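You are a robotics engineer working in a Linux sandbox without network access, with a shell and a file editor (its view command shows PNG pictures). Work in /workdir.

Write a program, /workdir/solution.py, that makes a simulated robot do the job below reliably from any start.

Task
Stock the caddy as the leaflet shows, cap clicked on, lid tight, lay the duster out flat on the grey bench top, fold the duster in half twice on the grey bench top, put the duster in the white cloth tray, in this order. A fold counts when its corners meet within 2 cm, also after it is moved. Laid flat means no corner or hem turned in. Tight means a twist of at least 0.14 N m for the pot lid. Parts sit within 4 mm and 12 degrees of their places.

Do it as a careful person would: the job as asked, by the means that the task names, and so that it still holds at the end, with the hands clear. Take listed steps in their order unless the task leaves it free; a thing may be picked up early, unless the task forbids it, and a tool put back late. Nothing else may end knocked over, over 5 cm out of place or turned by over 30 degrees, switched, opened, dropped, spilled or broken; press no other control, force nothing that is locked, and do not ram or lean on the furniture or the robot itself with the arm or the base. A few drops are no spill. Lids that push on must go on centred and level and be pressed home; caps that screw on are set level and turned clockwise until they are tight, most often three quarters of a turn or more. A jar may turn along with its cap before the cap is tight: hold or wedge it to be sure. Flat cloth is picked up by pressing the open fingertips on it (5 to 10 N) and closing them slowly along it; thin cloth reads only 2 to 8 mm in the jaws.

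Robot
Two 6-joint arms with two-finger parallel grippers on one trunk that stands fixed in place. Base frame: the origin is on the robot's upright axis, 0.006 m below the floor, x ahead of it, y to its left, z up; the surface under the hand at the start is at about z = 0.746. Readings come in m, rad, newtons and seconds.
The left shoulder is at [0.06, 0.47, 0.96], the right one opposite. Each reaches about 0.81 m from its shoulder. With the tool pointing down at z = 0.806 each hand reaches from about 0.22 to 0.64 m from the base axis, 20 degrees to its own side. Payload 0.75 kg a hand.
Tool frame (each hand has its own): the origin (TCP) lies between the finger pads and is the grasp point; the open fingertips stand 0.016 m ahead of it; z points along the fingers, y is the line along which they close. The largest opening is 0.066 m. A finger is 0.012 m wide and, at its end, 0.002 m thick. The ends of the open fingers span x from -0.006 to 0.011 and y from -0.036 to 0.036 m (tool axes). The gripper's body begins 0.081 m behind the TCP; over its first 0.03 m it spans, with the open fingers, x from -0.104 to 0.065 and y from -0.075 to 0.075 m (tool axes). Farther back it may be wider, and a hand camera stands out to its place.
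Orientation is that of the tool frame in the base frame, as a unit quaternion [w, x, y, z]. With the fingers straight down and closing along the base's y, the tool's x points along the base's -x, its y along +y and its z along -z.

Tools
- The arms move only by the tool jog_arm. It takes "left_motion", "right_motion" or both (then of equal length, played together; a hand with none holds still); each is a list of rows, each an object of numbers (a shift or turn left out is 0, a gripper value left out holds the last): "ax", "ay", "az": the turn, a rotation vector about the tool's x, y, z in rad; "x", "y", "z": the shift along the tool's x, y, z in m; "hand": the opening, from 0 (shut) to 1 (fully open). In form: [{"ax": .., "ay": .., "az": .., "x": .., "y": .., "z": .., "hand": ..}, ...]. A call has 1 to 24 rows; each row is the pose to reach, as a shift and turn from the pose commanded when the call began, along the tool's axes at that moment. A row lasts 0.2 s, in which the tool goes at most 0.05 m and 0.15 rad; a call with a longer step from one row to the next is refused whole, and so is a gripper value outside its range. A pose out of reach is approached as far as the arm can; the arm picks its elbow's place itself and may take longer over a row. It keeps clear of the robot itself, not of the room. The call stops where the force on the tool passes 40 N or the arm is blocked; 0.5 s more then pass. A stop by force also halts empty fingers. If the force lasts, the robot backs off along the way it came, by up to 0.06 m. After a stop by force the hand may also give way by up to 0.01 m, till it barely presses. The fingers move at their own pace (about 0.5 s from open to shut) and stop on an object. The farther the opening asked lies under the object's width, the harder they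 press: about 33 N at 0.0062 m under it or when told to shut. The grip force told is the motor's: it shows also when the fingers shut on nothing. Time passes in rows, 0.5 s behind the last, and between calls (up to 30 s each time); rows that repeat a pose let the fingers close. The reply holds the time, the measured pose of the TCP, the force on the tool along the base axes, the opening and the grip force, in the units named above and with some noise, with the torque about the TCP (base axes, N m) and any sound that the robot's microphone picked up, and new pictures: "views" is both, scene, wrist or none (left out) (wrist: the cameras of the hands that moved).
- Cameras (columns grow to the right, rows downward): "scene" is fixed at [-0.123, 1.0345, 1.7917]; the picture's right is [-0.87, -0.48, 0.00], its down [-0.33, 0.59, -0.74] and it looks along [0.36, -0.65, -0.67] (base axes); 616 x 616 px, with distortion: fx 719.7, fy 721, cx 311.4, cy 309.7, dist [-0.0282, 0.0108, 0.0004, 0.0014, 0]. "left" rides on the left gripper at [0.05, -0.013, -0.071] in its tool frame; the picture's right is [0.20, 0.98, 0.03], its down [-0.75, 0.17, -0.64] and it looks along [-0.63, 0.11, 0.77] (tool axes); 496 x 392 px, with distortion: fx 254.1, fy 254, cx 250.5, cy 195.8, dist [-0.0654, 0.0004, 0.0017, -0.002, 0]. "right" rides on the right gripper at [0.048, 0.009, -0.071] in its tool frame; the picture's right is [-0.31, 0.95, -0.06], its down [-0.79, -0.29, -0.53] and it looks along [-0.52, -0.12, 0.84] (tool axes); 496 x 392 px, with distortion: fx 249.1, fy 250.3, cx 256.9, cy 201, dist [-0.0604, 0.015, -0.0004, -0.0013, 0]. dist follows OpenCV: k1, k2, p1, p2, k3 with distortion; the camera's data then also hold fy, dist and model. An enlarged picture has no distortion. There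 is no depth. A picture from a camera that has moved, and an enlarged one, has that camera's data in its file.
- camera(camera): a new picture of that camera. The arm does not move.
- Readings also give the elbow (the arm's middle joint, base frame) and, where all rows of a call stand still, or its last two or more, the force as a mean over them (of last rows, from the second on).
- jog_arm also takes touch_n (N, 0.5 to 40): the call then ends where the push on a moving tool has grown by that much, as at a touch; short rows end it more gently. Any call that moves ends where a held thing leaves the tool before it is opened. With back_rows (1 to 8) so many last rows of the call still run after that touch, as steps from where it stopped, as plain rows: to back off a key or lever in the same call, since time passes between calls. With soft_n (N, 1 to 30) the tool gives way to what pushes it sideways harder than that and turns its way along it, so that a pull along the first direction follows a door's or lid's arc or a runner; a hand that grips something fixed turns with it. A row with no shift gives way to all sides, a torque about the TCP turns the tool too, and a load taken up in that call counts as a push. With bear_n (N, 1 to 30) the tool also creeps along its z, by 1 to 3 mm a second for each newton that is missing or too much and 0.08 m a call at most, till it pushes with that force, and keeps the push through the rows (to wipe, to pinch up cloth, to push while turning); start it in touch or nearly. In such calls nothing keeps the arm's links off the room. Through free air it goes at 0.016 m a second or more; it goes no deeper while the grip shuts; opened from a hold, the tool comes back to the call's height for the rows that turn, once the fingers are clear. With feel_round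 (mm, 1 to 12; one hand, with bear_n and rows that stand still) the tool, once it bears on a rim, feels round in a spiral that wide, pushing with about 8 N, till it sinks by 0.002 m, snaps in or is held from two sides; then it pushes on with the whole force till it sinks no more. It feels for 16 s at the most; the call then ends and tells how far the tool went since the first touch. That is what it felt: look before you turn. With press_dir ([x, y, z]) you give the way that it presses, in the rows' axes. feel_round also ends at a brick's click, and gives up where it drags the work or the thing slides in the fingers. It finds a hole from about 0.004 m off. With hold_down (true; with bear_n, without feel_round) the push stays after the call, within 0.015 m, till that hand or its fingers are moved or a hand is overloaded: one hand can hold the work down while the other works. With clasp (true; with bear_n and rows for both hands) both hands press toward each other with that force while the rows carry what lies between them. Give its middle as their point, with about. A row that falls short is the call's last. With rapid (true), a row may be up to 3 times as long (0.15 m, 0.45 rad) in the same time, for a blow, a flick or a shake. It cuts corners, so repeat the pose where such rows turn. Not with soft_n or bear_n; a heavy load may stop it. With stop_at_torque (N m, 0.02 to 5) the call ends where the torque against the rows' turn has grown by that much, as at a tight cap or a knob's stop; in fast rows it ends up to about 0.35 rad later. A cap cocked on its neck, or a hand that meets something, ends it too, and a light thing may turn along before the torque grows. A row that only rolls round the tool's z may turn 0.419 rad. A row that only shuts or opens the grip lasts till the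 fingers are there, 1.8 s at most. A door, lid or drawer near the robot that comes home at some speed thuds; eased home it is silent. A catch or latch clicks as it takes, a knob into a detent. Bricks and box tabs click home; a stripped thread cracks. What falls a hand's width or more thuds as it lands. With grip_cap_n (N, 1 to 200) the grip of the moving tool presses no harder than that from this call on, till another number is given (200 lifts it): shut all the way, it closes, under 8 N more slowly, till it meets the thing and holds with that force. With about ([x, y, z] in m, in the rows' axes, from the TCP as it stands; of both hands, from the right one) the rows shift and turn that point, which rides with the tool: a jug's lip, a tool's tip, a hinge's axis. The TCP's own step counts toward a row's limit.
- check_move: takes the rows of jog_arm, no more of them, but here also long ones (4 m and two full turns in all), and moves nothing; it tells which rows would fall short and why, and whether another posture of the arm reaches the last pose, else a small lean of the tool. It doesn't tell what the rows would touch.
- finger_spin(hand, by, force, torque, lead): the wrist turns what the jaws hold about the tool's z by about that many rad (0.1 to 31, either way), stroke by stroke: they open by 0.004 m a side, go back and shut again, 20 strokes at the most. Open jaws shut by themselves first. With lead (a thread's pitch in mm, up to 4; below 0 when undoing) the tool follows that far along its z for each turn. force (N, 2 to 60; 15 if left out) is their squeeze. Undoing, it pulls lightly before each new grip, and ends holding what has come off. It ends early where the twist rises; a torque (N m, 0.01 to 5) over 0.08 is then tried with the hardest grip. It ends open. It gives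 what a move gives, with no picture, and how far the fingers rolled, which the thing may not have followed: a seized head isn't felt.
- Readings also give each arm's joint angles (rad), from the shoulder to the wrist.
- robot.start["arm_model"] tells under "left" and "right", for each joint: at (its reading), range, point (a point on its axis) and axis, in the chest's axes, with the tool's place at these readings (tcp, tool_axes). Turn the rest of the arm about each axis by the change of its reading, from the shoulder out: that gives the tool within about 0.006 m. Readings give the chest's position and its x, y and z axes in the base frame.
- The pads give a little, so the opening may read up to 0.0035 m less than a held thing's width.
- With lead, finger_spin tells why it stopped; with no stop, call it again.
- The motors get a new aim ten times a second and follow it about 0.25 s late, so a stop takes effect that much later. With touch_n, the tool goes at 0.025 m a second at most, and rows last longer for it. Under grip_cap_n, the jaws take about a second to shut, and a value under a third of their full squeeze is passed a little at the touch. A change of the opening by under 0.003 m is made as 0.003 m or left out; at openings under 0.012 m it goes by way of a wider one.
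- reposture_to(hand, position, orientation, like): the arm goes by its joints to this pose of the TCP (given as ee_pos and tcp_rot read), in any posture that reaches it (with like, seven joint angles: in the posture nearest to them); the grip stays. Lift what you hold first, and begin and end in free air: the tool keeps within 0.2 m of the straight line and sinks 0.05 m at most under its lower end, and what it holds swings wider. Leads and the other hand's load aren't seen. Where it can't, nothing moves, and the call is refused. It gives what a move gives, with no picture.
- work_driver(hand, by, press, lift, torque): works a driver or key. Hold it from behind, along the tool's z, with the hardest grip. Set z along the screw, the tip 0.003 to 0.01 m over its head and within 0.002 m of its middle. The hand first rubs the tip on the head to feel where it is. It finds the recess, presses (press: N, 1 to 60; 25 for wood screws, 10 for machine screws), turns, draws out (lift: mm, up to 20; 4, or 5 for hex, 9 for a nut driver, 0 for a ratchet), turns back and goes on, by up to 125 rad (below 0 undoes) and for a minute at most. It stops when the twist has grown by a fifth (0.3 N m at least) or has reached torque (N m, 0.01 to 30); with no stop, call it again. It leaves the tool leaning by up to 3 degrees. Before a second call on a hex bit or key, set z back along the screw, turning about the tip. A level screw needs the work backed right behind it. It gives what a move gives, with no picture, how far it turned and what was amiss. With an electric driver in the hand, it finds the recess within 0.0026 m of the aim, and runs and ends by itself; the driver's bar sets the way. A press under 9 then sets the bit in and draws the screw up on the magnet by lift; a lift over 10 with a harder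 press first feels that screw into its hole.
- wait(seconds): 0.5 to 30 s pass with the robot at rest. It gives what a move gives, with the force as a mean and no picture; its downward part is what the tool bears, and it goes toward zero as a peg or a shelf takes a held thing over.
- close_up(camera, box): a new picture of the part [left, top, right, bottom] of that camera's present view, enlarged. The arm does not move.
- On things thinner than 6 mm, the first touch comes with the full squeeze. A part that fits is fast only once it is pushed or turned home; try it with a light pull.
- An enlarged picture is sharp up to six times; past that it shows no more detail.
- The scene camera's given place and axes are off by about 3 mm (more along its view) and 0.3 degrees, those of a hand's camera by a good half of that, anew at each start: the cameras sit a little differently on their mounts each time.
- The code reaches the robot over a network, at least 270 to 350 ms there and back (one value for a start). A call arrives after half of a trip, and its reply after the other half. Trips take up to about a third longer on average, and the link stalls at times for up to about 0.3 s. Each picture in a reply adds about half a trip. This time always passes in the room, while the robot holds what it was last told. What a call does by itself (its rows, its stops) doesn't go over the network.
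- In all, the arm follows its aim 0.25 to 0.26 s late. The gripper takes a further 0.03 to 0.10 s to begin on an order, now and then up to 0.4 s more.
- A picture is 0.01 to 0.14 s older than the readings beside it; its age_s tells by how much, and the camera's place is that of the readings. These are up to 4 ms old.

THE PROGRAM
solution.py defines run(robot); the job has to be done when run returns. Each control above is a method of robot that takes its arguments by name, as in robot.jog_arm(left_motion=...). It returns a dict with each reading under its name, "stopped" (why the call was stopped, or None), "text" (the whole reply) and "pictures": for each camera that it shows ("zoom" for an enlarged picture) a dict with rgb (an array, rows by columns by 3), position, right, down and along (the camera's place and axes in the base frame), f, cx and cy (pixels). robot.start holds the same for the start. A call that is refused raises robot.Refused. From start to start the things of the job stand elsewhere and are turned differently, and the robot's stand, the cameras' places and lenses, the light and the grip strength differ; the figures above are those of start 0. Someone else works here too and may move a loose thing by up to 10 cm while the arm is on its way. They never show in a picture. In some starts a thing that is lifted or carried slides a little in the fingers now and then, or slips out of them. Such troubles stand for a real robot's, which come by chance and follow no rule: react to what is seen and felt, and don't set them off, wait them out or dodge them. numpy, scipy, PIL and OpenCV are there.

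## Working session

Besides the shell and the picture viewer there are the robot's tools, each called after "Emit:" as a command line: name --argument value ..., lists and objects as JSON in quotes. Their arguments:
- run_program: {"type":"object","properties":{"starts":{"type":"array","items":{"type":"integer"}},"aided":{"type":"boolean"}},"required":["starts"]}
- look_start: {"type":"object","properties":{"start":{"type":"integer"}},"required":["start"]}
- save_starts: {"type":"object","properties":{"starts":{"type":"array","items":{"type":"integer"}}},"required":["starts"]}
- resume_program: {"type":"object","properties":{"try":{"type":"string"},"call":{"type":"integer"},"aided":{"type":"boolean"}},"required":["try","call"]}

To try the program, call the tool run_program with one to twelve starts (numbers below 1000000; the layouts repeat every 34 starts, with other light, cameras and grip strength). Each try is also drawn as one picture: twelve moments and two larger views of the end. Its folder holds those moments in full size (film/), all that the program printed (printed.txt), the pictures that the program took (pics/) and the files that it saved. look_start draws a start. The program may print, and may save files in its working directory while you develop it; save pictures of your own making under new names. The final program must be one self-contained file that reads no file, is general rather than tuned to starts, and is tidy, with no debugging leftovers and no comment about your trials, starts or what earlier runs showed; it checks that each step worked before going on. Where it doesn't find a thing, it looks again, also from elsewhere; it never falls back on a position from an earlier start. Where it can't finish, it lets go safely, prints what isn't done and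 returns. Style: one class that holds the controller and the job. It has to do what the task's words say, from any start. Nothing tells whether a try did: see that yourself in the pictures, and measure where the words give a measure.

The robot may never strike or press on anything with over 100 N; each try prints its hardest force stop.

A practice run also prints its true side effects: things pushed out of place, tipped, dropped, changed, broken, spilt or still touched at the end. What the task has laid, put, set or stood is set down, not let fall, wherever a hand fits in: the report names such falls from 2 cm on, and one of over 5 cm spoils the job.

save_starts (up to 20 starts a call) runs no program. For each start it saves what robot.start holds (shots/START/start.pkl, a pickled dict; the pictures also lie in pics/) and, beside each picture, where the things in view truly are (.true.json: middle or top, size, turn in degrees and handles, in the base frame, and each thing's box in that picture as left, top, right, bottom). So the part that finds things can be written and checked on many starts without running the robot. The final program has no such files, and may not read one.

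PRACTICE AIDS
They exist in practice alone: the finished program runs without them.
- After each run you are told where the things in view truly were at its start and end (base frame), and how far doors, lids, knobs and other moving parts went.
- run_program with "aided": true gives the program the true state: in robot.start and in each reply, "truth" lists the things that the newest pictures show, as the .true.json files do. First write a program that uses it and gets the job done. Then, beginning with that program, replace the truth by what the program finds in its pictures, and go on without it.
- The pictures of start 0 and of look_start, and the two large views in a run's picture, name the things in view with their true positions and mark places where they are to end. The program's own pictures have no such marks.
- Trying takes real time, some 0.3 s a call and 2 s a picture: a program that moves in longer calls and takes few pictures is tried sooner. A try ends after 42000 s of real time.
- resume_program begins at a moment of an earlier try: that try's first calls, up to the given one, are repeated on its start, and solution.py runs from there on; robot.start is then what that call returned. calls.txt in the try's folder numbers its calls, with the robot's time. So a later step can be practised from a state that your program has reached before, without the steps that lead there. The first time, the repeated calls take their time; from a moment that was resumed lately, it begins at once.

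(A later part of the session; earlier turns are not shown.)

```bash
cd /workdir && export PYTHONPATH=$PYTHONPATH:. && cat > tmp/e1.py <<'EOF'
from dev.ed import *
sub('60_stock.py','''    def fit_load(self''','''    def see_through(self, view, frames):
        """How much is to be doubted that a bar has some poses, for the caddy would show through it."""
        axis = frames[..., None, :3, 3] + np.arange(0.002, 0.072, 0.003)[:, None] * frames[..., None, :3, 2]
        blue = 1 - sample(tint(view, "not blue"), project(view, axis))
        return 0.7 * (blue * in_picture(view, project(view, axis)) * (axis[..., 2] > self.level + CADDY_SIZE[2] + 0.003)).mean(-1)

    def fit_load(self''')
sub('60_stock.py',''' outline,
        and so is a pose in which the caddy would show through it.
        """
        def see_through(frames):
            axis = frames[..., None, :3, 3] + np.arange(0.002, 0.06, 0.003)[:, None] * frames[..., None, :3, 2]
            blue = 1 - sample(tint(views[0], "not blue"), project(views[0], axis))
            return 0.6 * (name in BARS) * (blue * (axis[..., 2] > self.level + CADDY_SIZE[2] + 0.003)).mean(-1)
''',''' outline.
        """
        def see_through(frames):
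            return (name in BARS) * self.see_through(views[0], frames)
''')
sub('60_stock.py','''            if score > {"rod": 0.47,''','''            if score - (name in BARS) * self.see_through(view, frame) > {"rod": 0.47,''')
EOF
python tmp/e1.py; python dev/show.py caddy_pattern match_pattern align_caddy caddy_outline likely_poses slab_pattern balance look; grep -h -E "confirm (rest|tray)" runs/{117,126,128,129,133}_*/notes.txt | python -c "
import sys,re,numpy as np
R={}
for l in sys.stdin:
    m=re.search(r'confirm (\w+) (\w+) ([\d.]+) ([\d.]+).*truth., \[(.*?)\]',l)
    if m: e=np.linalg.norm(eval(m[5])[:2]);R.setdefault((m[1],m[2]=='scene',bool(e<60)),[]).append((float(m[3]),float(m[4])))
for k,v in sorted(R.items()): v=np.array(sorted(v));print(k,len(v),(v[:7] if k[2] else v[-7:]).round(2).tolist())
"
```

```text
def caddy_pattern(x, y):
    out = outside_box(x, y, CADDY_SIZE)
    holes = np.any([np.hypot(x - a, y - b) < r for a, b, r in HOLES.values()], 0)
    return np.where(holes, -2.0, np.where(out < 0, 1.0, -0.8 * (out < 0.012)))
def match_pattern(chart, grid, pattern, half, yaws, allowed=True):
    """For each yaw the best place of a level pattern in a chart: (score, pose), the best first."""
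    local = level_grid(np.zeros(3), half, grid[0, 1, 0] - grid[0, 0, 0])
    found = []
    for yaw in yaws:
        x, y, _ = np.moveaxis(local @ about_z(yaw), -1, 0)
        weights = pattern(x, y).astype(np.float32)
        score = cv2.filter2D(chart.astype(np.float32), -1, weights / weights[weights > 0].sum(),
                             borderType=cv2.BORDER_CONSTANT)
        best = np.unravel_index((score + 9 * allowed).argmax(), score.shape)
        found.append((score[best], pose(about_z(yaw), grid[best])))
    return sorted(found, key=lambda entry: -entry[0])
def align_caddy(view, guess):
    """The caddy's pose in a view whose own orientation may be some degrees off."""
    chart = cv2.resize(np.minimum(tint(view, "blue"), 1), None, fx=0.25, fy=0.25, interpolation=cv2.INTER_AREA)
    pixels = np.stack(np.meshgrid(np.arange(chart.shape[1]), np.arange(chart.shape[0])), -1) * 4 + 1.5
    middle = carry(guess, CADDY_SIZE[2] * UP) - view["eye"]
    centred = hinge(swing(middle, sight_lines(view, view["size"] / 2)), view["eye"])
    lines, pad, trials = sight_lines(view, pixels), 60, []
    for roll, nearer in itertools.product(np.arange(-4, 5) * 0.045, (-0.02, 0.0, 0.02)):
        frame = centred @ hinge(turn(unit(middle) * roll), view["eye"]) @ shifted(guess, unit(middle) * nearer)
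        eye, local = carry(inverse(frame), view["eye"]), lines @ frame[:3, :3]
        spots = eye + local * (CADDY_SIZE[2] - eye[2]) / np.minimum(local[..., 2:], -1e-3)
        weights = caddy_pattern(spots[..., 0], spots[..., 1]).astype(np.float32)
        _, score, _, corner = cv2.minMaxLoc(cv2.matchTemplate(np.pad(chart - 0.4, pad), weights, cv2.TM_CCORR))
        ends = sight_lines(view, [view["size"] / 2, view["size"] / 2 + 4 * (np.array(corner) - pad)])
        trials.append((score, hinge(swing(*ends), view["eye"]) @ frame))
    start = max(trials, key=lambda trial: trial[0])[1]
    return fit_pose([view], caddy_outline, start, [0.05] * 3 + [0.02] * 3,
                    (0.006, 0.004, 0.003, 0.002, 0.001, 0.0005), noise=0.0002)
def caddy_outline(eye):
    """Edges are given as points, directions and the colour that the eye sees on their left."""
    return ([arc_outline(np.array([x, y, CADDY_SIZE[2]]), r, 2 * np.pi, 0, "blue", 0.0025)
             for x, y, r in HOLES.values()] + frame_outline(box_corners(CADDY_SIZE), "blue"))
def likely_poses(view, outline, centres, yaws, gap):
    """The poses, the best first, at which an outline has its colours inside and not outside."""
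    tiles = np.unique(np.round(centres[:, 0] / 0.1) * 1000 + np.round(centres[:, 1] / 0.1), return_inverse=True)[1]
    found = []
    for tile, yaw in itertools.product(np.unique(tiles), yaws):
        spots, rotation = centres[tiles == tile], about_z(yaw)
        eye = (view["eye"] - spots.mean(0)) @ rotation
        edges = outline(eye)
        stride = max(1, sum(len(edge[0]) for edge in edges) // 45)
        scores = []
        for points, directions, colour in edges:
            across = gap * unit(np.cross(eye - points, directions))
            pixels = [project(view, spots[:, None] + side[::stride] @ rotation.T)
                      for side in (points + across, points - across)]
            inner, outer = (sample(view["image"] if colour == "any" else tint(view, colour), side) for side in pixels)
            step = 3 * length(inner - outer) if colour == "any" else inner - outer
            scores.append(np.clip(step * (3 if colour in ("light", "blue") else 1), -1, 1)
                          * in_picture(view, pixels[0]) * in_picture(view, pixels[1]))
        score = np.hstack(scores).mean(1) if scores else np.zeros(1)
        found.append((score.max(), pose(rotation, spots[score.argmax()])))
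    distinct = []
    for score, frame in sorted(found, key=lambda entry: -entry[0])[:200]:
        if all(length(frame[:3, 3] - other[:3, 3]) > 0.025 for _, other in distinct):
            distinct.append((score, frame))
    return distinct
def slab_pattern(x, y, size):
    out = outside_box(x, y, size)
    return np.where(out < 0, 1.0, -1.0 * (out < 0.2 * min(size[:2])))
    def balance(self, camera, centre):
        """Correct the white balance of a camera's plain and enlarged pictures by the bench round a place."""
        spots = level_grid(centre, 0.22, 0.008).reshape(-1, 3)
        for enlarged in (False, True):
            view = self.look(camera, spots if enlarged else None)
            colours = sample(view["image"], project(view, spots))
            colours = colours[(colours.mean(1) > 0.36) & (np.ptp(colours, axis=1) < 0.65 * colours.mean(1))]
            if len(colours) > 60:
                astray = length(unit(colours) - np.median(unit(colours), 0))
                self.grey[camera, enlarged] *= np.percentile(colours[astray <= max(0.08, np.median(astray))], 60, axis=0)
    def look(self, camera, points=None, margin=6):
        """A new view of a camera: all of it, or enlarged on some points."""
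        if points is None:
            picture = self.call("camera", camera=camera)["pictures"][camera]
        else:
            size = np.array(self.wide[camera]["rgb"].shape[1::-1])
            pixels = np.clip(self.wide_pixels(camera, points), 0, size)
            half = np.clip(np.ptp(pixels, axis=0) / 2 + margin, size / 12, size / 2 - 1)
            middle = np.clip((pixels.min(0) + pixels.max(0)) / 2, half, size - 1 - half)
            box = [int(value) for value in np.r_[middle - half, middle + half]]
            picture = self.call("close_up", camera=camera, box=box)["pictures"]["zoom"]
        grey = self.grey[camera, points is not None]
        if camera == "scene":
            return make_view(picture, self.scene_frame, grey)
        tool = camera_pose(picture) @ inverse(self.told_mount[camera])
        self.q[camera] = self.sharpen(camera, self.q[camera], tool)
        return make_view(picture, self.camera_frame(camera), grey)
('rest', True, False) 9 [[0.27, 0.19], [0.27, 0.19], [0.29, 0.1], [0.31, 0.17], [0.33, 0.22], [0.34, 0.22], [0.39, 0.12]]
('rest', True, True) 62 [[0.32, 0.17], [0.36, 0.12], [0.4, 0.18], [0.51, 0.22], [0.65, 0.34], [0.67, 0.59], [0.7, 0.22]]
('tray', False, False) 3 [[0.25, 0.03], [0.26, 0.19], [0.26, 0.09]]
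('tray', True, False) 46 [[0.33, 0.5], [0.33, 0.51], [0.33, 0.48], [0.35, 0.5], [0.38, 0.5], [0.38, 0.28], [0.39, 0.5]]
('tray', True, True) 55 [[0.3, 0.99], [0.3, 0.99], [0.3, 0.99], [0.35, 0.44], [0.36, 0.44], [0.48, 0.44], [0.54, 0.39]]
```

```bash
cd /workdir && export PYTHONPATH=$PYTHONPATH:. && rm tmp/o.png; python dev/show.py match_tray work_area; python -c "
from dev.util import *
V=views('133_start144');print([(k,V[k][1]['args']['camera'],V[k][1]['control'][:3]) for k in V if 55<k<84])"; python tmp/show.py 4 360 133_start144:65,69,72,74,76,78,80
```

```text
def match_tray(view, near):
    """The tray's pose near a place, by its rim, which shows as a thin light line: (score, pose)."""
    grid = level_grid(near + TRAY_SIZE[2] * UP, 0.3, 0.002)
    white = sample(view["image"].min(2), project(view, grid))
    ridge = 1 - (cv2.morphologyEx(white, cv2.MORPH_OPEN, np.ones((5, 5))) + 0.01) / (white + 0.01)
    return match_pattern(ramp(ridge, 0.01, 0.07) * ramp(white, 0.6, 0.8), grid - TRAY_SIZE[2] * UP,
                         lambda x, y: ramp(np.abs(outside_box(x, y, TRAY_SIZE) + 0.0015), 0.004, 0.001),
                         0.16, np.arange(0, np.pi, 0.025))[0]
    def work_area(self, cell):
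        spots = level_grid(np.array([0.48, 0.0, self.level]), 0.85, cell).reshape(-1, 3)
        reach = np.min([length(flat(spots - SHOULDER[hand])) for hand in HANDS], 0)
        return spots[(reach < 0.86) & (spots[:, 0] > 0.1)]
[(56, 'left', 'clo'), (59, 'scene', 'cam'), (60, 'scene', 'clo'), (61, 'scene', 'clo'), (62, 'scene', 'cam'), (63, 'scene', 'clo'), (65, 'left', 'cam'), (66, 'left', 'clo'), (67, 'left', 'clo'), (69, 'left', 'cam'), (70, 'left', 'clo'), (72, 'left', 'cam'), (74, 'left', 'cam'), (76, 'left', 'cam'), (78, 'left', 'cam'), (80, 'left', 'cam'), (82, 'left', 'clo')]
```

View /workdir/tmp/o.png

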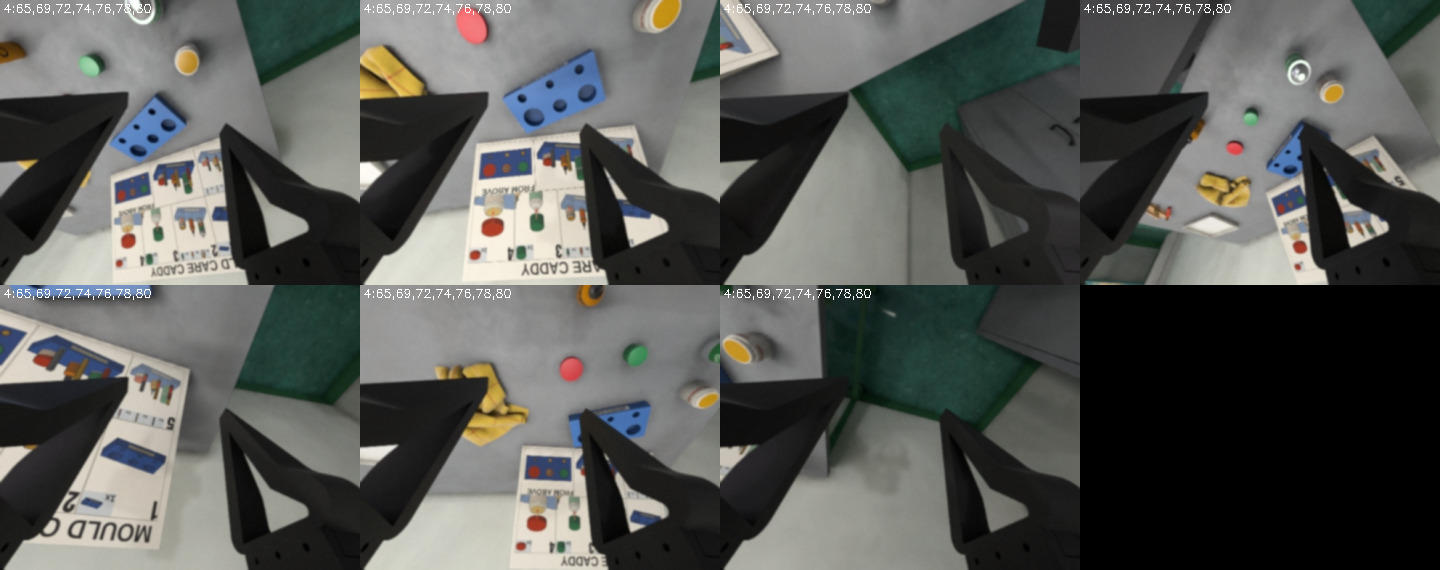

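```bash
cd /workdir && export PYTHONPATH=$PYTHONPATH:. && python dev/show.py find_bench bench_pattern bench_margin find_caddy; cat > tmp/bn.py <<'EOF'
from dev.util import *
B={}
for f in glob.glob('shots/*/pics/*scene*.true.json')+glob.glob('shots/*/*scene*.true.json'):
    d=json.load(open(f));d=d if isinstance(d,list) else d.get('things',d)
    for t in d:
        if t['name']=='grey bench top': B[int(f.split('/')[1])%34]=t
for d in sorted(glob.glob('runs/1[123][36789]_*')):
    run=d[5:]
    if run[:3] not in ('117','126','128','129','133'): continue
    try: j=state(run,'cal')
    except Exception: continue
    t=state(run).true('bench') or j.true('bench')
    m=j.to_true()@j.bench
    if t: e=m[:2,3]-np.array(t.get('top',t.get('centre')))[:2];a=(np.degrees(bearing(m[:,0]))-t['yaw']+90)%180-90
    if not t or length(e)>.03 or abs(a)>3: print(run,(e,round(a)) if t else ('?',m[:2,3]))
EOF
python tmp/bn.py
```

```text
    def find_bench(self):
        view = self.look("scene")
        grid = level_grid(np.array([0.55, 0.0, self.level]), 1.1, 0.01)
        pixels = project(view, grid)
        pale = np.maximum(tint(view, "grey"), ramp(view["hsv"][..., 2], 0.7, 0.9)).astype(np.float32)
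        chart = (sample(pale, pixels) - 0.5) * in_picture(view, pixels, 6)
        allowed = (np.abs(grid[..., 0] - 0.55) < 0.25) & (np.abs(grid[..., 1]) < 0.6)
        self.bench = match_pattern(chart, grid, bench_pattern, 0.75, np.arange(-2.5, -0.6, 0.025), allowed)[0][1]
def bench_pattern(x, y):
    out = outside_box(x, y, BENCH_SIZE)
    return np.where(out < 0, 1.0 * (out > -0.06), -1.0 * (out < 0.04) * (y < 0.2))
    def bench_margin(self, spots):
        """How far places lie inside the bench's edges."""
        x, y, _ = np.moveaxis(carry(inverse(self.bench), spots), -1, 0)
        return np.minimum(-outside_box(x, y, BENCH_SIZE) - 0.01, spots[..., 0] - PLATFORM_EDGE - 0.04)
    def find_caddy(self):
        """Find the caddy, and level the scene camera and take the bench's height by it."""
        middle = np.array([0.45, 0.1, self.level])
        area = level_grid(middle, 0.5, 0.05)[:, 6:-5].reshape(-1, 3)
        for points in (area, area[area[:, 1] > 0.2], area[area[:, 1] < 0.2]):
            self.park(points)
            self.balance("scene", middle)
            found = self.search_caddy()
            if found:
                break
        else:
            raise RuntimeError("the caddy was not found")
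        seen, information = inverse(self.scene_frame) @ found[0], found[1]
        told = camera_pose(self.wide["scene"])
        root = np.linalg.cholesky(information).T

        def unpack(x):
            return told @ nudge(x[:6]), pose(about_z(bearing(found[0][:, 0]) + x[6]), found[0][:3, 3] + x[7:])

        def misfit(x):
            camera, caddy = unpack(x)
            return np.r_[root @ six_of(inverse(camera @ seen) @ caddy), x[:3] / 0.004, x[3:6] / 0.003]

        self.scene_frame, self.place["caddy"] = unpack(least_squares(misfit, np.zeros(10), x_scale=0.003).x)
        self.level = self.place["caddy"][2, 3]
        self.stocker = self.nearer_hand(self.place["caddy"][:3, 3])
128_start122 (array([0.03, 0.01]), 4)
133_start144 (array([-0.01,  0.53]), -6)
133_start146 (array([0.01, 0.01]), -4)
133_start147 (array([0.02, 0.01]), 3)
```

```bash
cd /workdir && export PYTHONPATH=$PYTHONPATH:. && rm tmp/o.png; cat > tmp/bn2.py <<'EOF'
from dev.util import *
ims=[]
for run in ('133_start144','133_start189','128_start122','129_start128'):
    j=state(run,'cal');V=views(run);ks=[k for k in V if k<12 and V[k][1]['control']=='camera'];view=load(V[ks[2]])
    grid = level_grid(np.array([0.55, 0.0, j.level]), 1.1, 0.01);pixels = project(view, grid)
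    pale = np.maximum(tint(view, "grey"), ramp(view["hsv"][..., 2], 0.7, 0.9)).astype(np.float32)
    chart = (sample(pale, pixels) - 0.5) * in_picture(view, pixels, 6)
    im=np.dstack([chart+.5]*3)*255;x,y,_=np.moveaxis(carry(inverse(j.bench),grid),-1,0);im[np.abs(outside_box(x,y,BENCH_SIZE))<.006]=(0,0,255)
    ims.append(np.vstack([a[::-1,::-1].transpose(1,0,2) for a in (bgr(sample(view['image'],pixels)),im.astype(np.uint8))]))
    print(run,j.bench[:2,3],np.array([match_pattern(chart,grid,bench_pattern,.75,np.arange(-2.5,-.6,.05),(np.abs(grid[...,0]-.55)<.25)&(np.abs(grid[...,1]-y)<.05))[0][0] for y in np.arange(-5,6)*.1]))
cv2.imwrite('tmp/o.png',cv2.resize(np.hstack(ims),None,fx=1.5,fy=1.5))
EOF
python tmp/bn2.py; ls shots | wc -l; ls shots/60 shots/60/pics; grep -l find_bench tmp/*.py dev/*.py
```

```text
133_start144 [0.55 0.52] [0.28 0.32 0.33 0.35 0.38 0.42 0.38 0.4  0.4  0.4  0.45]
133_start189 [ 0.59 -0.13] [0.36 0.34 0.38 0.44 0.5  0.44 0.43 0.42 0.42 0.41 0.4 ]
128_start122 [0.58 0.01] [0.33 0.28 0.27 0.29 0.3  0.4  0.27 0.25 0.24 0.22 0.19]
78
shots/60:
pics
start.pkl

shots/60/pics:
000_left.json
000_left.png
000_left.true.json
000_right.json
000_right.png
000_right.true.json
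000_scene.json
000_scene.png
000_scene.true.json
dev/lib.pyTraceback (most recent call last):
  File "/workdir/tmp/bn2.py", line 4, in <module>
    j=state(run,'cal');V=views(run);ks=[k for k in V if k<12 and V[k][1]['control']=='camera'];view=load(V[ks[2]])
  File "/workdir/dev/util.py", line 13, in state
    run=sorted(glob.glob(f'/workdir/runs/{run}*'),key=len)[0];f=sorted(glob.glob(f'{run}/state_*{name}.pkl'),key=lambda f:int(f.split('state_')[1].split('_')[0]))[-1]
                                                                ~~~~~~~~~~~~~~~~~~~~~~~~~~~~~~~~~~~~~~~~~~~~~~~~~~~~~~~~~~~~~~~~~~~~~~~~~~~~~~~~~~~~~~~~~~~~~~~~~~^^^^
IndexError: list index out of range
```

View /workdir/tmp/o.png

```text
The path /workdir/tmp/o.png does not exist. Please provide a valid path.
```

```bash
cd /workdir && export PYTHONPATH=$PYTHONPATH:. && sed -i "s/129_start128/133_start146/" tmp/bn2.py && python tmp/bn2.py | tail -1
```

```text
133_start146 [ 0.58 -0.09] [0.32 0.3  0.37 0.39 0.5  0.36 0.27 0.24 0.21 0.18 0.14]
```

View /workdir/tmp/o.png

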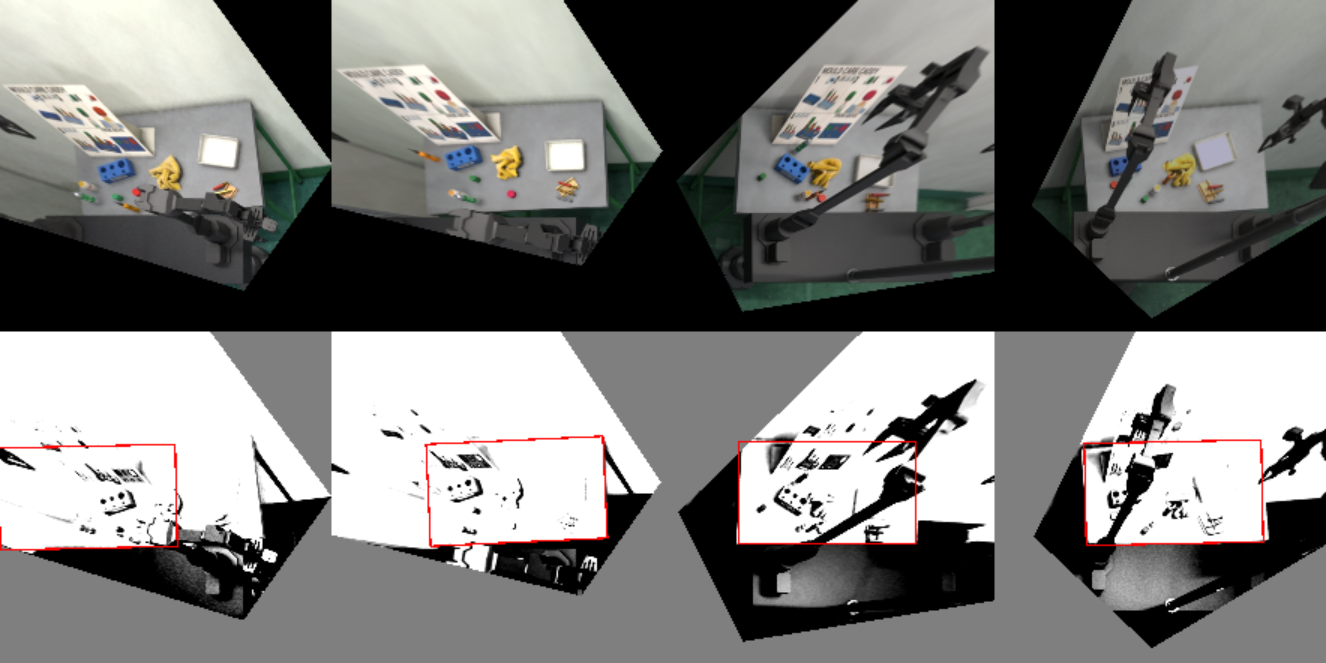

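```bash
cd /workdir && export PYTHONPATH=$PYTHONPATH:. && cat > tmp/bn3.py <<'EOF'
from dev.util import *
D=[]
for d in sorted(glob.glob('runs/*')):
    run=d[5:]
    if run[:3] not in ('095','096','117','126','128','129','133'): continue
    try: j=state(run,'cal');V=views(run)
    except Exception: continue
    t=state(run).true('bench')
    if not t: continue
    ks=[k for k in V if k<12 and V[k][1]['control']=='camera'];D.append((run,j,load(V[ks[2]]),t))
def mp(charts,grid,pats,half,yaws,allowed):
    local = level_grid(np.zeros(3), half, grid[0, 1, 0] - grid[0, 0, 0]);found=[]
    for yaw in yaws:
        x, y, _ = np.moveaxis(local @ about_z(yaw), -1, 0);score=0
        for c,p in zip(charts,pats):
            w=p(x,y).astype(np.float32);score=score+cv2.filter2D(c.astype(np.float32),-1,w/w[w>0].sum(),borderType=cv2.BORDER_CONSTANT)
        found.append(score*allowed)
    S=np.array(found);i=np.unravel_index(S.argmax(),S.shape)
    return pose(about_z(yaws[i[0]]),grid[i[1:]]),S.max()-(S.max(0)*(length(grid-grid[i[1:]])>.05)).max()
for mode in ('old','edge','sum','ridge'):
    E=[]
    for run,j,view,t in D:
        grid = level_grid(np.array([0.55, 0.0, j.level]), 1.1, 0.01);pixels = project(view, grid)
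        pale = np.maximum(tint(view, "grey"), ramp(view["hsv"][..., 2], 0.7, 0.9)).astype(np.float32)
        chart = (sample(pale, pixels) - 0.5) * in_picture(view, pixels, 6)
        im=sample(view['image'],pixels);k=np.ones((3,3))
        edge=contrast(cv2.dilate(im,k),cv2.erode(im,k))*in_picture(view,pixels,12)*cv2.dilate(sample(tint(view,'grey'),pixels),np.ones((5,5)))
        ring=lambda x,y:ramp(np.abs(outside_box(x,y,BENCH_SIZE)),.012,.002)
        ring2=lambda x,y:ring(x,y)-.3*(np.abs(outside_box(x,y,BENCH_SIZE)+.035)<.015)
        allowed = (np.abs(grid[..., 0] - 0.55) < 0.25) & (np.abs(grid[..., 1]) < 0.6)
        f,mg=mp(*dict(old=([chart],grid,[bench_pattern]),edge=([edge],grid,[ring]),ridge=([edge],grid,[ring2]),sum=([edge,chart],grid,[ring2,bench_pattern]))[mode],.75,np.arange(-2.5,-.6,.025),allowed)
        m=j.to_true()@f;e=length(m[:2,3]-np.array(t.get('top',t.get('centre')))[:2]);a=(np.degrees(bearing(m[:,0]))-t['yaw']+90)%180-90
        E.append((e*1e3,abs(a),mg))
        if e>.04 or abs(a)>4: print('  ',run,np.array(E[-1]))
    print(mode,len(E),np.percentile(E,[0,5,50,90],axis=0).tolist().__repr__()[:0],np.percentile(E,[0,5,50,90],axis=0).ravel())
EOF
python tmp/bn3.py
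```

```text
   133_start144 [532.74   5.74   0.03]
   133_start146 [10.03  4.12  0.08]
old 82  [ 3.9   0.    0.03  5.6   0.04  0.06 11.93  0.67  0.12 18.33  1.72  0.14]
   133_start146 [18.27  4.12  0.04]
edge 82  [ 1.17  0.    0.01  3.91  0.06  0.04  8.33  0.67  0.1  13.64  1.98  0.14]
   133_start146 [10.03  4.12  0.18]
sum 82  [ 3.9   0.    0.09  4.67  0.03  0.16  8.79  0.64  0.25 13.89  1.72  0.32]
   133_start146 [18.27  4.12  0.04]
ridge 82  [ 1.17  0.    0.02  3.03  0.03  0.05  8.33  0.65  0.11 13.7   1.98  0.13]
```

```bash
cd /workdir && export PYTHONPATH=$PYTHONPATH:. && cat > tmp/e1.py <<'EOF'
from dev.ed import *
sub('20_vision.py','''        weights = pattern(x, y).astype(np.float32)
        score = cv2.filter2D(chart.astype(np.float32), -1, weights / weights[weights > 0].sum(),
                             borderType=cv2.BORDER_CONSTANT)
''','''        score = sum(cv2.filter2D(layer, -1, weights / weights[weights > 0].sum(), borderType=cv2.BORDER_CONSTANT)
                    for layer, weights in zip(cv2.split(np.float32(chart)), cv2.split(np.float32(pattern(x, y)))))
''')
sub('20_vision.py','the best place of a level pattern in a chart:','the best place of a level pattern in a chart with as many layers:')
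put('20_vision.py','bench_pattern','''
def bench_pattern(x, y):
    """Where the bench makes a view pale, and where it makes edges."""
    out = outside_box(x, y, BENCH_SIZE)
    return np.dstack([np.where(out < 0, 1.0 * (out > -0.06), -1.0 * (out < 0.04) * (y < 0.2)),
                      ramp(np.abs(out), 0.012, 0.002) - 0.3 * (np.abs(out + 0.035) < 0.015)])
''')
sub('40_look.py','''        chart = (sample(pale, pixels) - 0.5) * in_picture(view, pixels, 6)
''','''        edges = contrast(*(extreme(sample(view["image"], pixels), np.ones((3, 3))) for extreme in (cv2.dilate, cv2.erode)))
        chart = np.dstack([(sample(pale, pixels) - 0.5) * in_picture(view, pixels, 6),
                           edges * cv2.dilate(sample(tint(view, "grey"), pixels), np.ones((5, 5))) * in_picture(view, pixels, 12)])
''')
sub('20_vision.py','''def band_outline(''','''def caddy_silhouette(eye):
    """The caddy's upper edges on the sides that face away from the eye, and its lower ones on the others."""
    return [(points - ((eye - points[0]) @ flat(points.mean(0)) > 0) * CADDY_SIZE[2] * UP, directions, colour)
            for points, directions, colour in frame_outline(box_corners(CADDY_SIZE), "blue")]


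def band_outline(''')
sub('40_look.py','''    def move_caddy(''','''    def spot_caddy(self):
        """The pose of a caddy whose top is mostly hidden, by its silhouette near where it was; or None."""
        last, view = self.place["caddy"], self.look("scene", self.caddy_corners(margin=0.12))
        score, guess = likely_poses(view, caddy_silhouette, level_grid(last[:3, 3], 0.12, 0.005).reshape(-1, 3),
                                    bearing(last[:, 0]) + np.arange(-12, 13) * 0.05, 0.004)[0]
        self.note('spot_caddy', score, self.miss('caddy', guess))  #D
        return fit_pose([view], caddy_silhouette, guess, [0, 0, 0.05, 0.01, 0.01, 0], (0.008, 0.004, 0.002)) if score > 0.4 else None

    def move_caddy(''')
sub('40_look.py','''            found = self.search_caddy()
            if found:
                self.move_caddy''','''            found = self.search_caddy() or self.spot_caddy()
            if found:
                self.move_caddy''')
EOF
python tmp/e1.py; python build.py - ; cat > tmp/t41.py <<'EOF'
from dev.util import *
import re
E=[]
for d in sorted(glob.glob('runs/1[23][389]_*')):
    run=d[5:]
    if run[:3]=='123': continue
    try: j=state(run);V=views(run);log=pickle.load(open(d+'/log.pkl','rb'))
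    except Exception: continue
    j.note=lambda *a:E.append([a[1]])
    b=j.bench;ks=[k for k in V if k<12 and V[k][1]['control']=='camera'];j.look=lambda *a:load(V[ks[2]]);j.find_bench()
    if length(b[:,3]-j.bench[:,3])>.03: print(run,'bench',j.bench[:2,3],b[:2,3])
    for n in re.findall(r'\[(\d+) [\d.]+\] towed',open(d+'/notes.txt').read()):
        k=min(k for k in V if k>int(n));t=[t for e in log if e['n']<=k+2 for t in e['reply'].get('truth',[]) if t['name']=='care caddy'][-1]
        cad=inverse(j.to_true())@pose(about_z(np.radians(t['yaw'])),np.array(t['centre'])-[0,0,.015])
        j.place['caddy']=cad@pose(about_z(.3),[.05,.04,0]);j.look=lambda *a:load(V[k]);f=j.spot_caddy()
        E[-1]+=[length(f[0][:3,3]-cad[:3,3])*1e3,np.degrees(length(f[0][:3,0]-cad[:3,0]))] if f else [99,99]
        if E[-1][1]>6 or '189' in run: print(run,k,np.array(E[-1]))
print(len(E),np.percentile(E,[0,10,50,90],axis=0).T)
EOF
python tmp/t41.py
```

```text
UNKNOWN in_tool
unused: {'work'} set()
128_start117 426 [0.6  8.82 4.93]
128_start117 661 [ 0.58 15.46  0.16]
128_start118 481 [ 0.54 20.86  0.28]
128_start118 787 [ 0.55 23.35  0.49]
129_start127 391 [0.59 6.39 3.48]
129_start130 387 [ 0.56 16.79  0.29]
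129_start130 656 [ 0.56 17.24  0.54]
129_start134 493 [ 0.55 13.83  0.34]
129_start134 823 [ 0.56 19.74  0.53]
129_start134 839 [ 0.55 17.03  0.66]
129_start135 420 [ 0.6  19.71  0.44]
129_start155 692 [0.54 7.9  5.01]
133_start136 413 [0.65 8.31 3.35]
133_start136 638 [ 0.65 12.3   0.01]
133_start139 420 [ 0.49 25.39  0.36]
133_start139 832 [ 0.52 21.14  0.4 ]
133_start140 365 [ 0.54 13.38  0.31]
133_start140 652 [ 0.55 10.52  3.54]
133_start141 437 [ 0.54 12.63  4.4 ]
133_start142 445 [0.75 8.42 0.19]
133_start142 720 [0.79 9.64 0.19]
133_start143 399 [ 0.63 19.85  0.34]
133_start144 bench [ 0.59 -0.02] [0.55 0.52]
133_start147 429 [ 0.56 15.07  0.01]
133_start147 797 [ 0.57 20.14  0.9 ]
133_start189 502 [0.5  5.09 0.63]
133_start189 739 [ 0.56 13.49  8.97]
54 [[ 0.49  0.54  0.63  0.82]
 [ 0.36  1.49  5.08 19.82]
 [ 0.01  0.18  0.44  3.52]]
```

```bash
cd /workdir && export PYTHONPATH=$PYTHONPATH:. && cat > tmp/e1.py <<'EOF'
from dev.ed import *
sub('20_vision.py','''* UP, directions, colour)
            for points, directions, colour in frame_outline(box_corners(CADDY_SIZE), "blue")]''','''* UP, directions, colour)
            for points, directions, colour in frame_outline(box_corners(CADDY_SIZE)[3::-1], "not blue")]''')
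sub('40_look.py','''return fit_pose([view], caddy_silhouette, guess, [0, 0, 0.05, 0.01, 0.01, 0], (0.008, 0.004, 0.002)) if''','''return fit_pose([view], caddy_silhouette, guess, [0, 0, 0.03, 0.004, 0.004, 0], (0.004, 0.002)) if''')
EOF
python tmp/e1.py; python build.py - >/dev/null; python tmp/t41.py
```

```text
128_start117 426 [ 0.34 99.   99.  ]
128_start117 661 [ 0.34 99.   99.  ]
128_start118 481 [ 0.37 99.   99.  ]
128_start118 787 [ 0.35 99.   99.  ]
129_start126 399 [ 0.26 99.   99.  ]
129_start127 391 [ 0.43 10.13  0.32]
129_start130 387 [ 0.29 99.   99.  ]
129_start130 656 [ 0.3 99.  99. ]
129_start134 493 [ 0.31 99.   99.  ]
129_start134 823 [ 0.28 99.   99.  ]
129_start134 839 [ 0.31 99.   99.  ]
129_start135 420 [ 0.39 99.   99.  ]
129_start155 425 [0.45 7.21 5.84]
129_start155 692 [ 0.41 14.38  0.2 ]
133_start136 413 [ 0.3 99.  99. ]
133_start136 638 [ 0.24 99.   99.  ]
133_start139 420 [ 0.31 99.   99.  ]
133_start139 832 [ 0.34 99.   99.  ]
133_start140 365 [ 0.31 99.   99.  ]
133_start140 652 [ 0.3 99.  99. ]
133_start142 445 [ 0.42 10.46  0.24]
133_start142 477 [ 0.31 99.   99.  ]
133_start143 399 [ 0.31 99.   99.  ]
133_start144 bench [ 0.59 -0.02] [0.55 0.52]
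133_start147 429 [ 0.36 99.   99.  ]
133_start147 797 [ 0.35 99.   99.  ]
133_start189 502 [ 0.33 99.   99.  ]
133_start189 739 [ 0.42 12.65  8.1 ]
54 [[ 0.24  0.3   0.42  0.62]
 [ 0.37  1.69  6.32 99.  ]
 [ 0.04  0.23  0.91 99.  ]]
```

```bash
cd /workdir && export PYTHONPATH=$PYTHONPATH:. && sed -i 's/k=min(k for k in V if k>int(n));/k=min(k for k in V if k>int(n))+1;/' tmp/t41.py && sed -i 's/(0.004, 0.002)) if score > 0.4/(0.004, 0.002)) if score > 0.3/' src/40_look.py && python build.py - >/dev/null; python tmp/t41.py
```

```text
129_start126 400 [0.44 8.5  0.29]
129_start127 392 [0.47 8.74 2.69]
129_start130 388 [ 0.43 43.68  0.21]
129_start134 494 [ 0.4  12.68  0.25]
133_start144 bench [ 0.59 -0.02] [0.55 0.52]
133_start189 503 [0.68 1.41 0.65]
133_start189 740 [0.62 1.09 0.6 ]
54 [[0.37 0.45 0.68 0.86]
 [0.09 0.51 1.51 5.27]
 [0.01 0.09 0.37 0.98]]
```

```bash
cd /workdir && export PYTHONPATH=$PYTHONPATH:. && rm -f tmp/o.png; sed -i 's/(0.004, 0.002)) if score > 0.3 /(0.004, 0.002)) if score > 0.33 /' src/40_look.py; cat > tmp/t42.py <<'EOF'
from dev.util import *
V=views('133_start146');ims=[]
for k in (277,279,315,324):
    v=load(V[k]);raw=cv2.imread(V[k][0]);print(V[k][1]['grey'])
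    ims.append(np.vstack([raw,(np.dstack([ramp(raw[...,1],235,250),tint(v,'brass'),tint(v,'brass')])*255).astype(np.uint8)]))
cv2.imwrite('tmp/o.png',cv2.resize(np.hstack(ims),None,fx=.7,fy=.7))
EOF
python tmp/t42.py; python dev/show.py sight; grep -h "\] bar rod" runs/{095,096,117,126,128,129,133}_*/notes.txt | awk '{printf "%.2f\n",$5}' | sort | tr '\n' ' '; echo;  grep -h "\] sight rod" runs/{095,096,117,126,128,129,133}_*/notes.txt | awk '{printf "%.2f\n",$5}' | sort | head -30 | tr '\n' ' '
```

```text
[216.65 233.59 211.64]
[216.65 233.59 211.64]
[216.65 233.59 211.64]
[216.65 233.59 211.64]
    def sight(self, hand, name):
        """Correct a thing's place by a close look from the hand; gives how far it was off."""
        guess, middle = self.place[name], HEIGHT[name] / 2 * UP
        if name in BARS:
            view = self.look(hand, self.extent(name, margin=0.03))
            score, frame = polish([view], outline_of(name), guess, [0.015, 0.04, 0.05, 0.003, 0.001, 0.003], middle)
            self.track_rest([view])
            self.note('sight', name, score, self.miss(name, frame)); self.draw(view, [outline_of(name), outline_of('rest')], [frame, self.place['rest']], name)  #D
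        else:
            score, frame = self.confirm(name, hand, guess, 0.012)
        if score < (0.4 if name == "stone" else 0.25):
            self.lost[name] = self.place.pop(name)[:3, 3]
            raise RuntimeError(f"the {name} is not where it was")
        self.place[name] = frame
        return length(carry(frame, middle) - carry(guess, middle))
0.00 0.00 0.00 0.00 0.00 0.00 0.00 0.00 0.00 0.00 0.00 0.00 0.00 0.00 0.00 0.00 0.00 0.00 0.00 0.00 0.00 0.00 0.00 0.00 0.00 0.00 0.00 0.00 0.00 0.00 0.00 0.00 0.00 0.00 0.00 0.00 0.44 0.46 0.52 0.53 0.54 0.54 0.55 0.56 0.56 0.57 0.58 0.58 0.58 0.59 0.59 0.59 0.59 0.60 0.61 0.61 0.61 0.62 0.62 0.62 0.62 0.62 0.62 0.63 0.63 0.64 0.64 0.64 0.64 0.65 0.65 0.65 0.65 0.65 0.65 0.65 0.66 0.66 0.66 0.67 0.67 0.67 0.68 0.68 0.68 0.68 0.68 0.68 0.68 0.68 0.68 0.69 0.70 0.70 0.70 0.70 0.70 0.70 0.71 0.72 0.72 0.72 0.72 0.72 0.73 0.73 0.73 0.73 0.74 0.74 0.74 0.74 0.74 0.74 0.75 0.75 0.75 0.75 0.75 0.75 0.75 0.75 0.75 0.75 0.77 0.77 0.81 0.81 0.81 0.81 0.83 
0.50 0.53 0.54 0.55 0.56 0.56 0.57 0.57 0.60 0.60 0.61 0.62 0.62 0.63 0.63 0.63 0.64 0.65 0.65 0.66 0.66 0.66 0.66 0.66 0.67 0.67 0.67 0.68 0.68 0.68 
```

View /workdir/tmp/o.png

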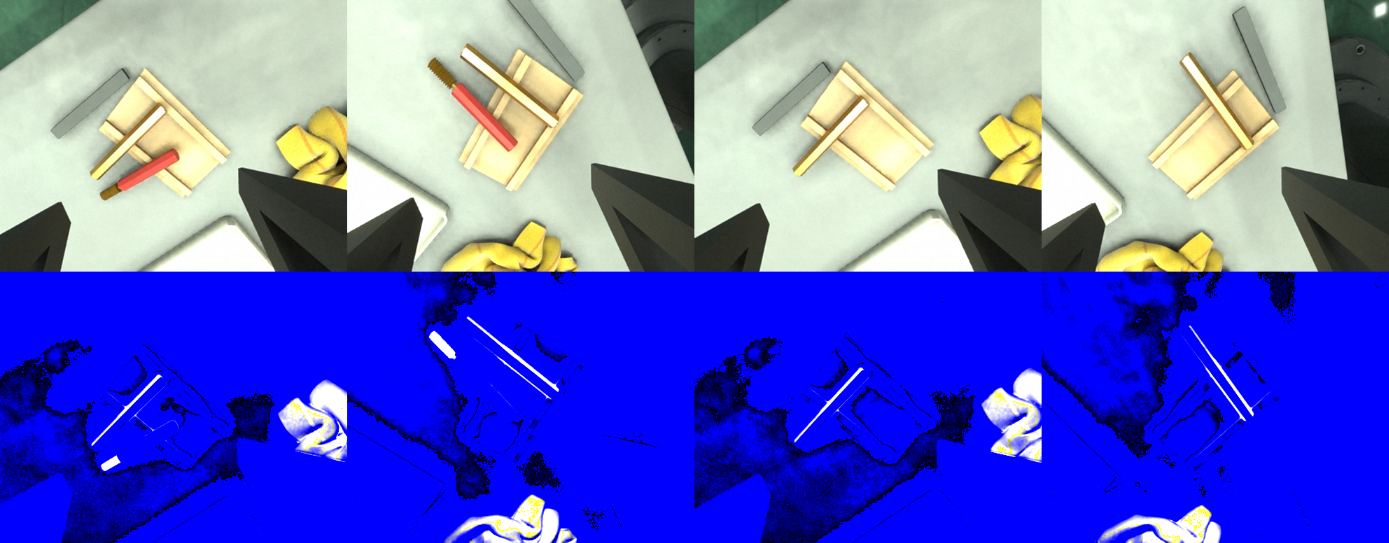

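```bash
cd /workdir && export PYTHONPATH=$PYTHONPATH:. && cat > tmp/t43.py <<'EOF'
from dev.util import *
import re
D=[];R=[]
for d in sorted(glob.glob('runs/*')):
    run=d[5:]
    if run[:3] not in ('095','096','117','126','128','129','133'): continue
    try: j=state(run,'cal');V=views(run);n=int(re.search(r'\[(\d+) [\d.]+\] bar rod',open(d+'/notes.txt').read())[1])
    except Exception: continue
    log=pickle.load(open(d+'/log.pkl','rb'));T={t['name']:t for e in log if e['n']<=n for t in e['reply'].get('truth',[])}
    if 'tool rest' not in T or run=='133_start144': continue
    ks=[k for k in V if k<=n][-2:];W=inverse(j.to_true());rod,rest=T['brass rod'],T['tool rest']
    D.append((run,[V[k] for k in ks],carry(W,rod['centre']),carry(W,rest['centre'])));v=load(V[ks[-1]])
    f=W@pose(about_z(np.radians(rest['yaw'])),rest['centre']);w=sample(v['hsv'],project(v,carry(f,level_grid(np.zeros(3),.03,.002).reshape(-1,3)*[1,1.8,1])))
    w=w[(w[:,0]>15)&(w[:,0]<60)]
    r=sample(v['hsv'],project(v,level_grid(carry(W,rod['centre']),.012,.001).reshape(-1,3)))
    R.append([V[ks[-1]][1]['grey'].mean(),np.median(w[:,1]),np.median(w[:,2]),np.median(w[:,0]),*np.percentile(r[:,1],[65,80,95])])
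pickle.dump(D,open('tmp/rods.pkl','wb'))
R=np.array(sorted(R));print(len(R));print(R[::6]);print(R[-10:])
EOF
python tmp/t43.py
```

```text
77
[[ 93.52   0.37   1.3   32.02   0.86   0.91   0.97]
 [105.84   0.36   1.53  28.52   0.5    0.64   0.86]
 [112.34   0.44   1.31  33.21   0.54   0.61   0.83]
 [119.81   0.39   1.09  36.18   0.56   0.65   0.81]
 [122.79   0.42   1.39  39.27   0.6    0.71   0.81]
 [126.09   0.41   1.23  33.95   0.45   0.58   0.74]
 [129.47   0.4    1.61  30.12   0.34   0.45   0.6 ]
 [132.1    0.39   1.01  32.71   0.66   0.71   0.86]
 [134.14   0.38   1.11  31.07   0.88   0.9    0.99]
 [135.85   0.41   1.31  34.42   0.67   0.71   0.72]
 [140.04   0.44   1.13  28.75   0.67   0.71   0.84]
 [146.26   0.47   1.12  29.6    0.6    0.77   0.95]
 [157.04   0.42   1.05  39.83   0.64   0.77   0.94]]
[[148.5    0.37   0.9   29.46   0.53   0.69   0.83]
 [150.01   0.46   1.    32.81   0.64   0.7    0.83]
 [152.56   0.46   1.07  28.47   0.48   0.58   0.82]
 [154.31   0.39   1.2   37.53   0.64   0.68   0.79]
 [155.76   0.42   1.19  29.54   0.45   0.61   0.79]
 [157.04   0.42   1.05  39.83   0.64   0.77   0.94]
 [157.15   0.42   1.13  36.41   0.46   0.61   0.91]
 [165.82   0.33   0.92  27.27   0.43   0.55   0.75]
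 [168.91   0.36   1.23  29.03   0.35   0.5    0.66]
 [220.63   0.34   1.13  32.15   0.37   0.5    0.72]]
```

```bash
cd /workdir && export PYTHONPATH=$PYTHONPATH:. && cat > tmp/t44.py <<'EOF'
from dev.util import *
D=pickle.load(open('tmp/rods.pkl','rb'));V=views('133_start146');o=[d for d in D if '146' in d[0]][0]
D=[o]+[(f'146 {n}',[V[n-2],V[n]],o[2],o[3]) for n in (324,331,338)]+D[:60:12]
for run,es,rod,rest in D:
    out=[]
    for mode in ('old','low','close'):
        vs=[load(e) for e in es]
        for v in vs:
            h,s,val=cv2.split(v['hsv']);s=s+.3*np.maximum(val-1.5,0)
            if mode!='old':
                v['brass']=(ramp(np.abs(h-42),25,17)*ramp(s,.41,.55)*ramp(s*val,.03,.08)).astype(np.float32)
            if mode=='close': v['brass']=cv2.morphologyEx(v['brass'],cv2.MORPH_CLOSE,cv2.getStructuringElement(2,(11,11)))
        G=[(s,f) for v in vs for s,f in lying_poses(v,'rod',rest+.008*UP,.14)[:2]]
        s,f,g=max(((*polish(vs,outline_of('rod'),f,[0.06, 0.06, 0.1, 0.003, 0.006, 0.003],.05*UP),g) for g,f in G),key=lambda e:e[0])
        out+=[g,s,length(carry(f,.055*UP)-rod)*1e3]
    print(run,np.array(out))
EOF
python build.py - > /dev/null; python tmp/t44.py
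```

```text
133_start146 [0.06 0.43 5.61 0.11 0.54 5.78 0.11 0.54 6.1 ]
146 324 [0.06 0.42 5.82 0.1  0.48 5.86 0.19 0.47 5.72]
146 331 [ 0.07  0.38 16.9   0.11  0.46  9.15  0.11  0.46  9.27]
146 338 [0.06 0.45 5.82 0.09 0.56 5.66 0.09 0.55 5.85]
095_start35 [0.25 0.61 4.6  0.81 0.65 3.4  0.82 0.65 3.58]
096_start36 [0.29 0.6  7.42 0.5  0.61 4.57 0.73 0.59 5.59]
117_start70 [0.78 0.49 4.09 0.73 0.5  3.48 0.66 0.49 4.23]
126_start104 [0.75 0.68 6.06 0.74 0.71 4.99 0.76 0.68 4.86]
128_start117 [0.77 0.65 7.75 0.75 0.63 6.61 0.73 0.63 6.46]
```

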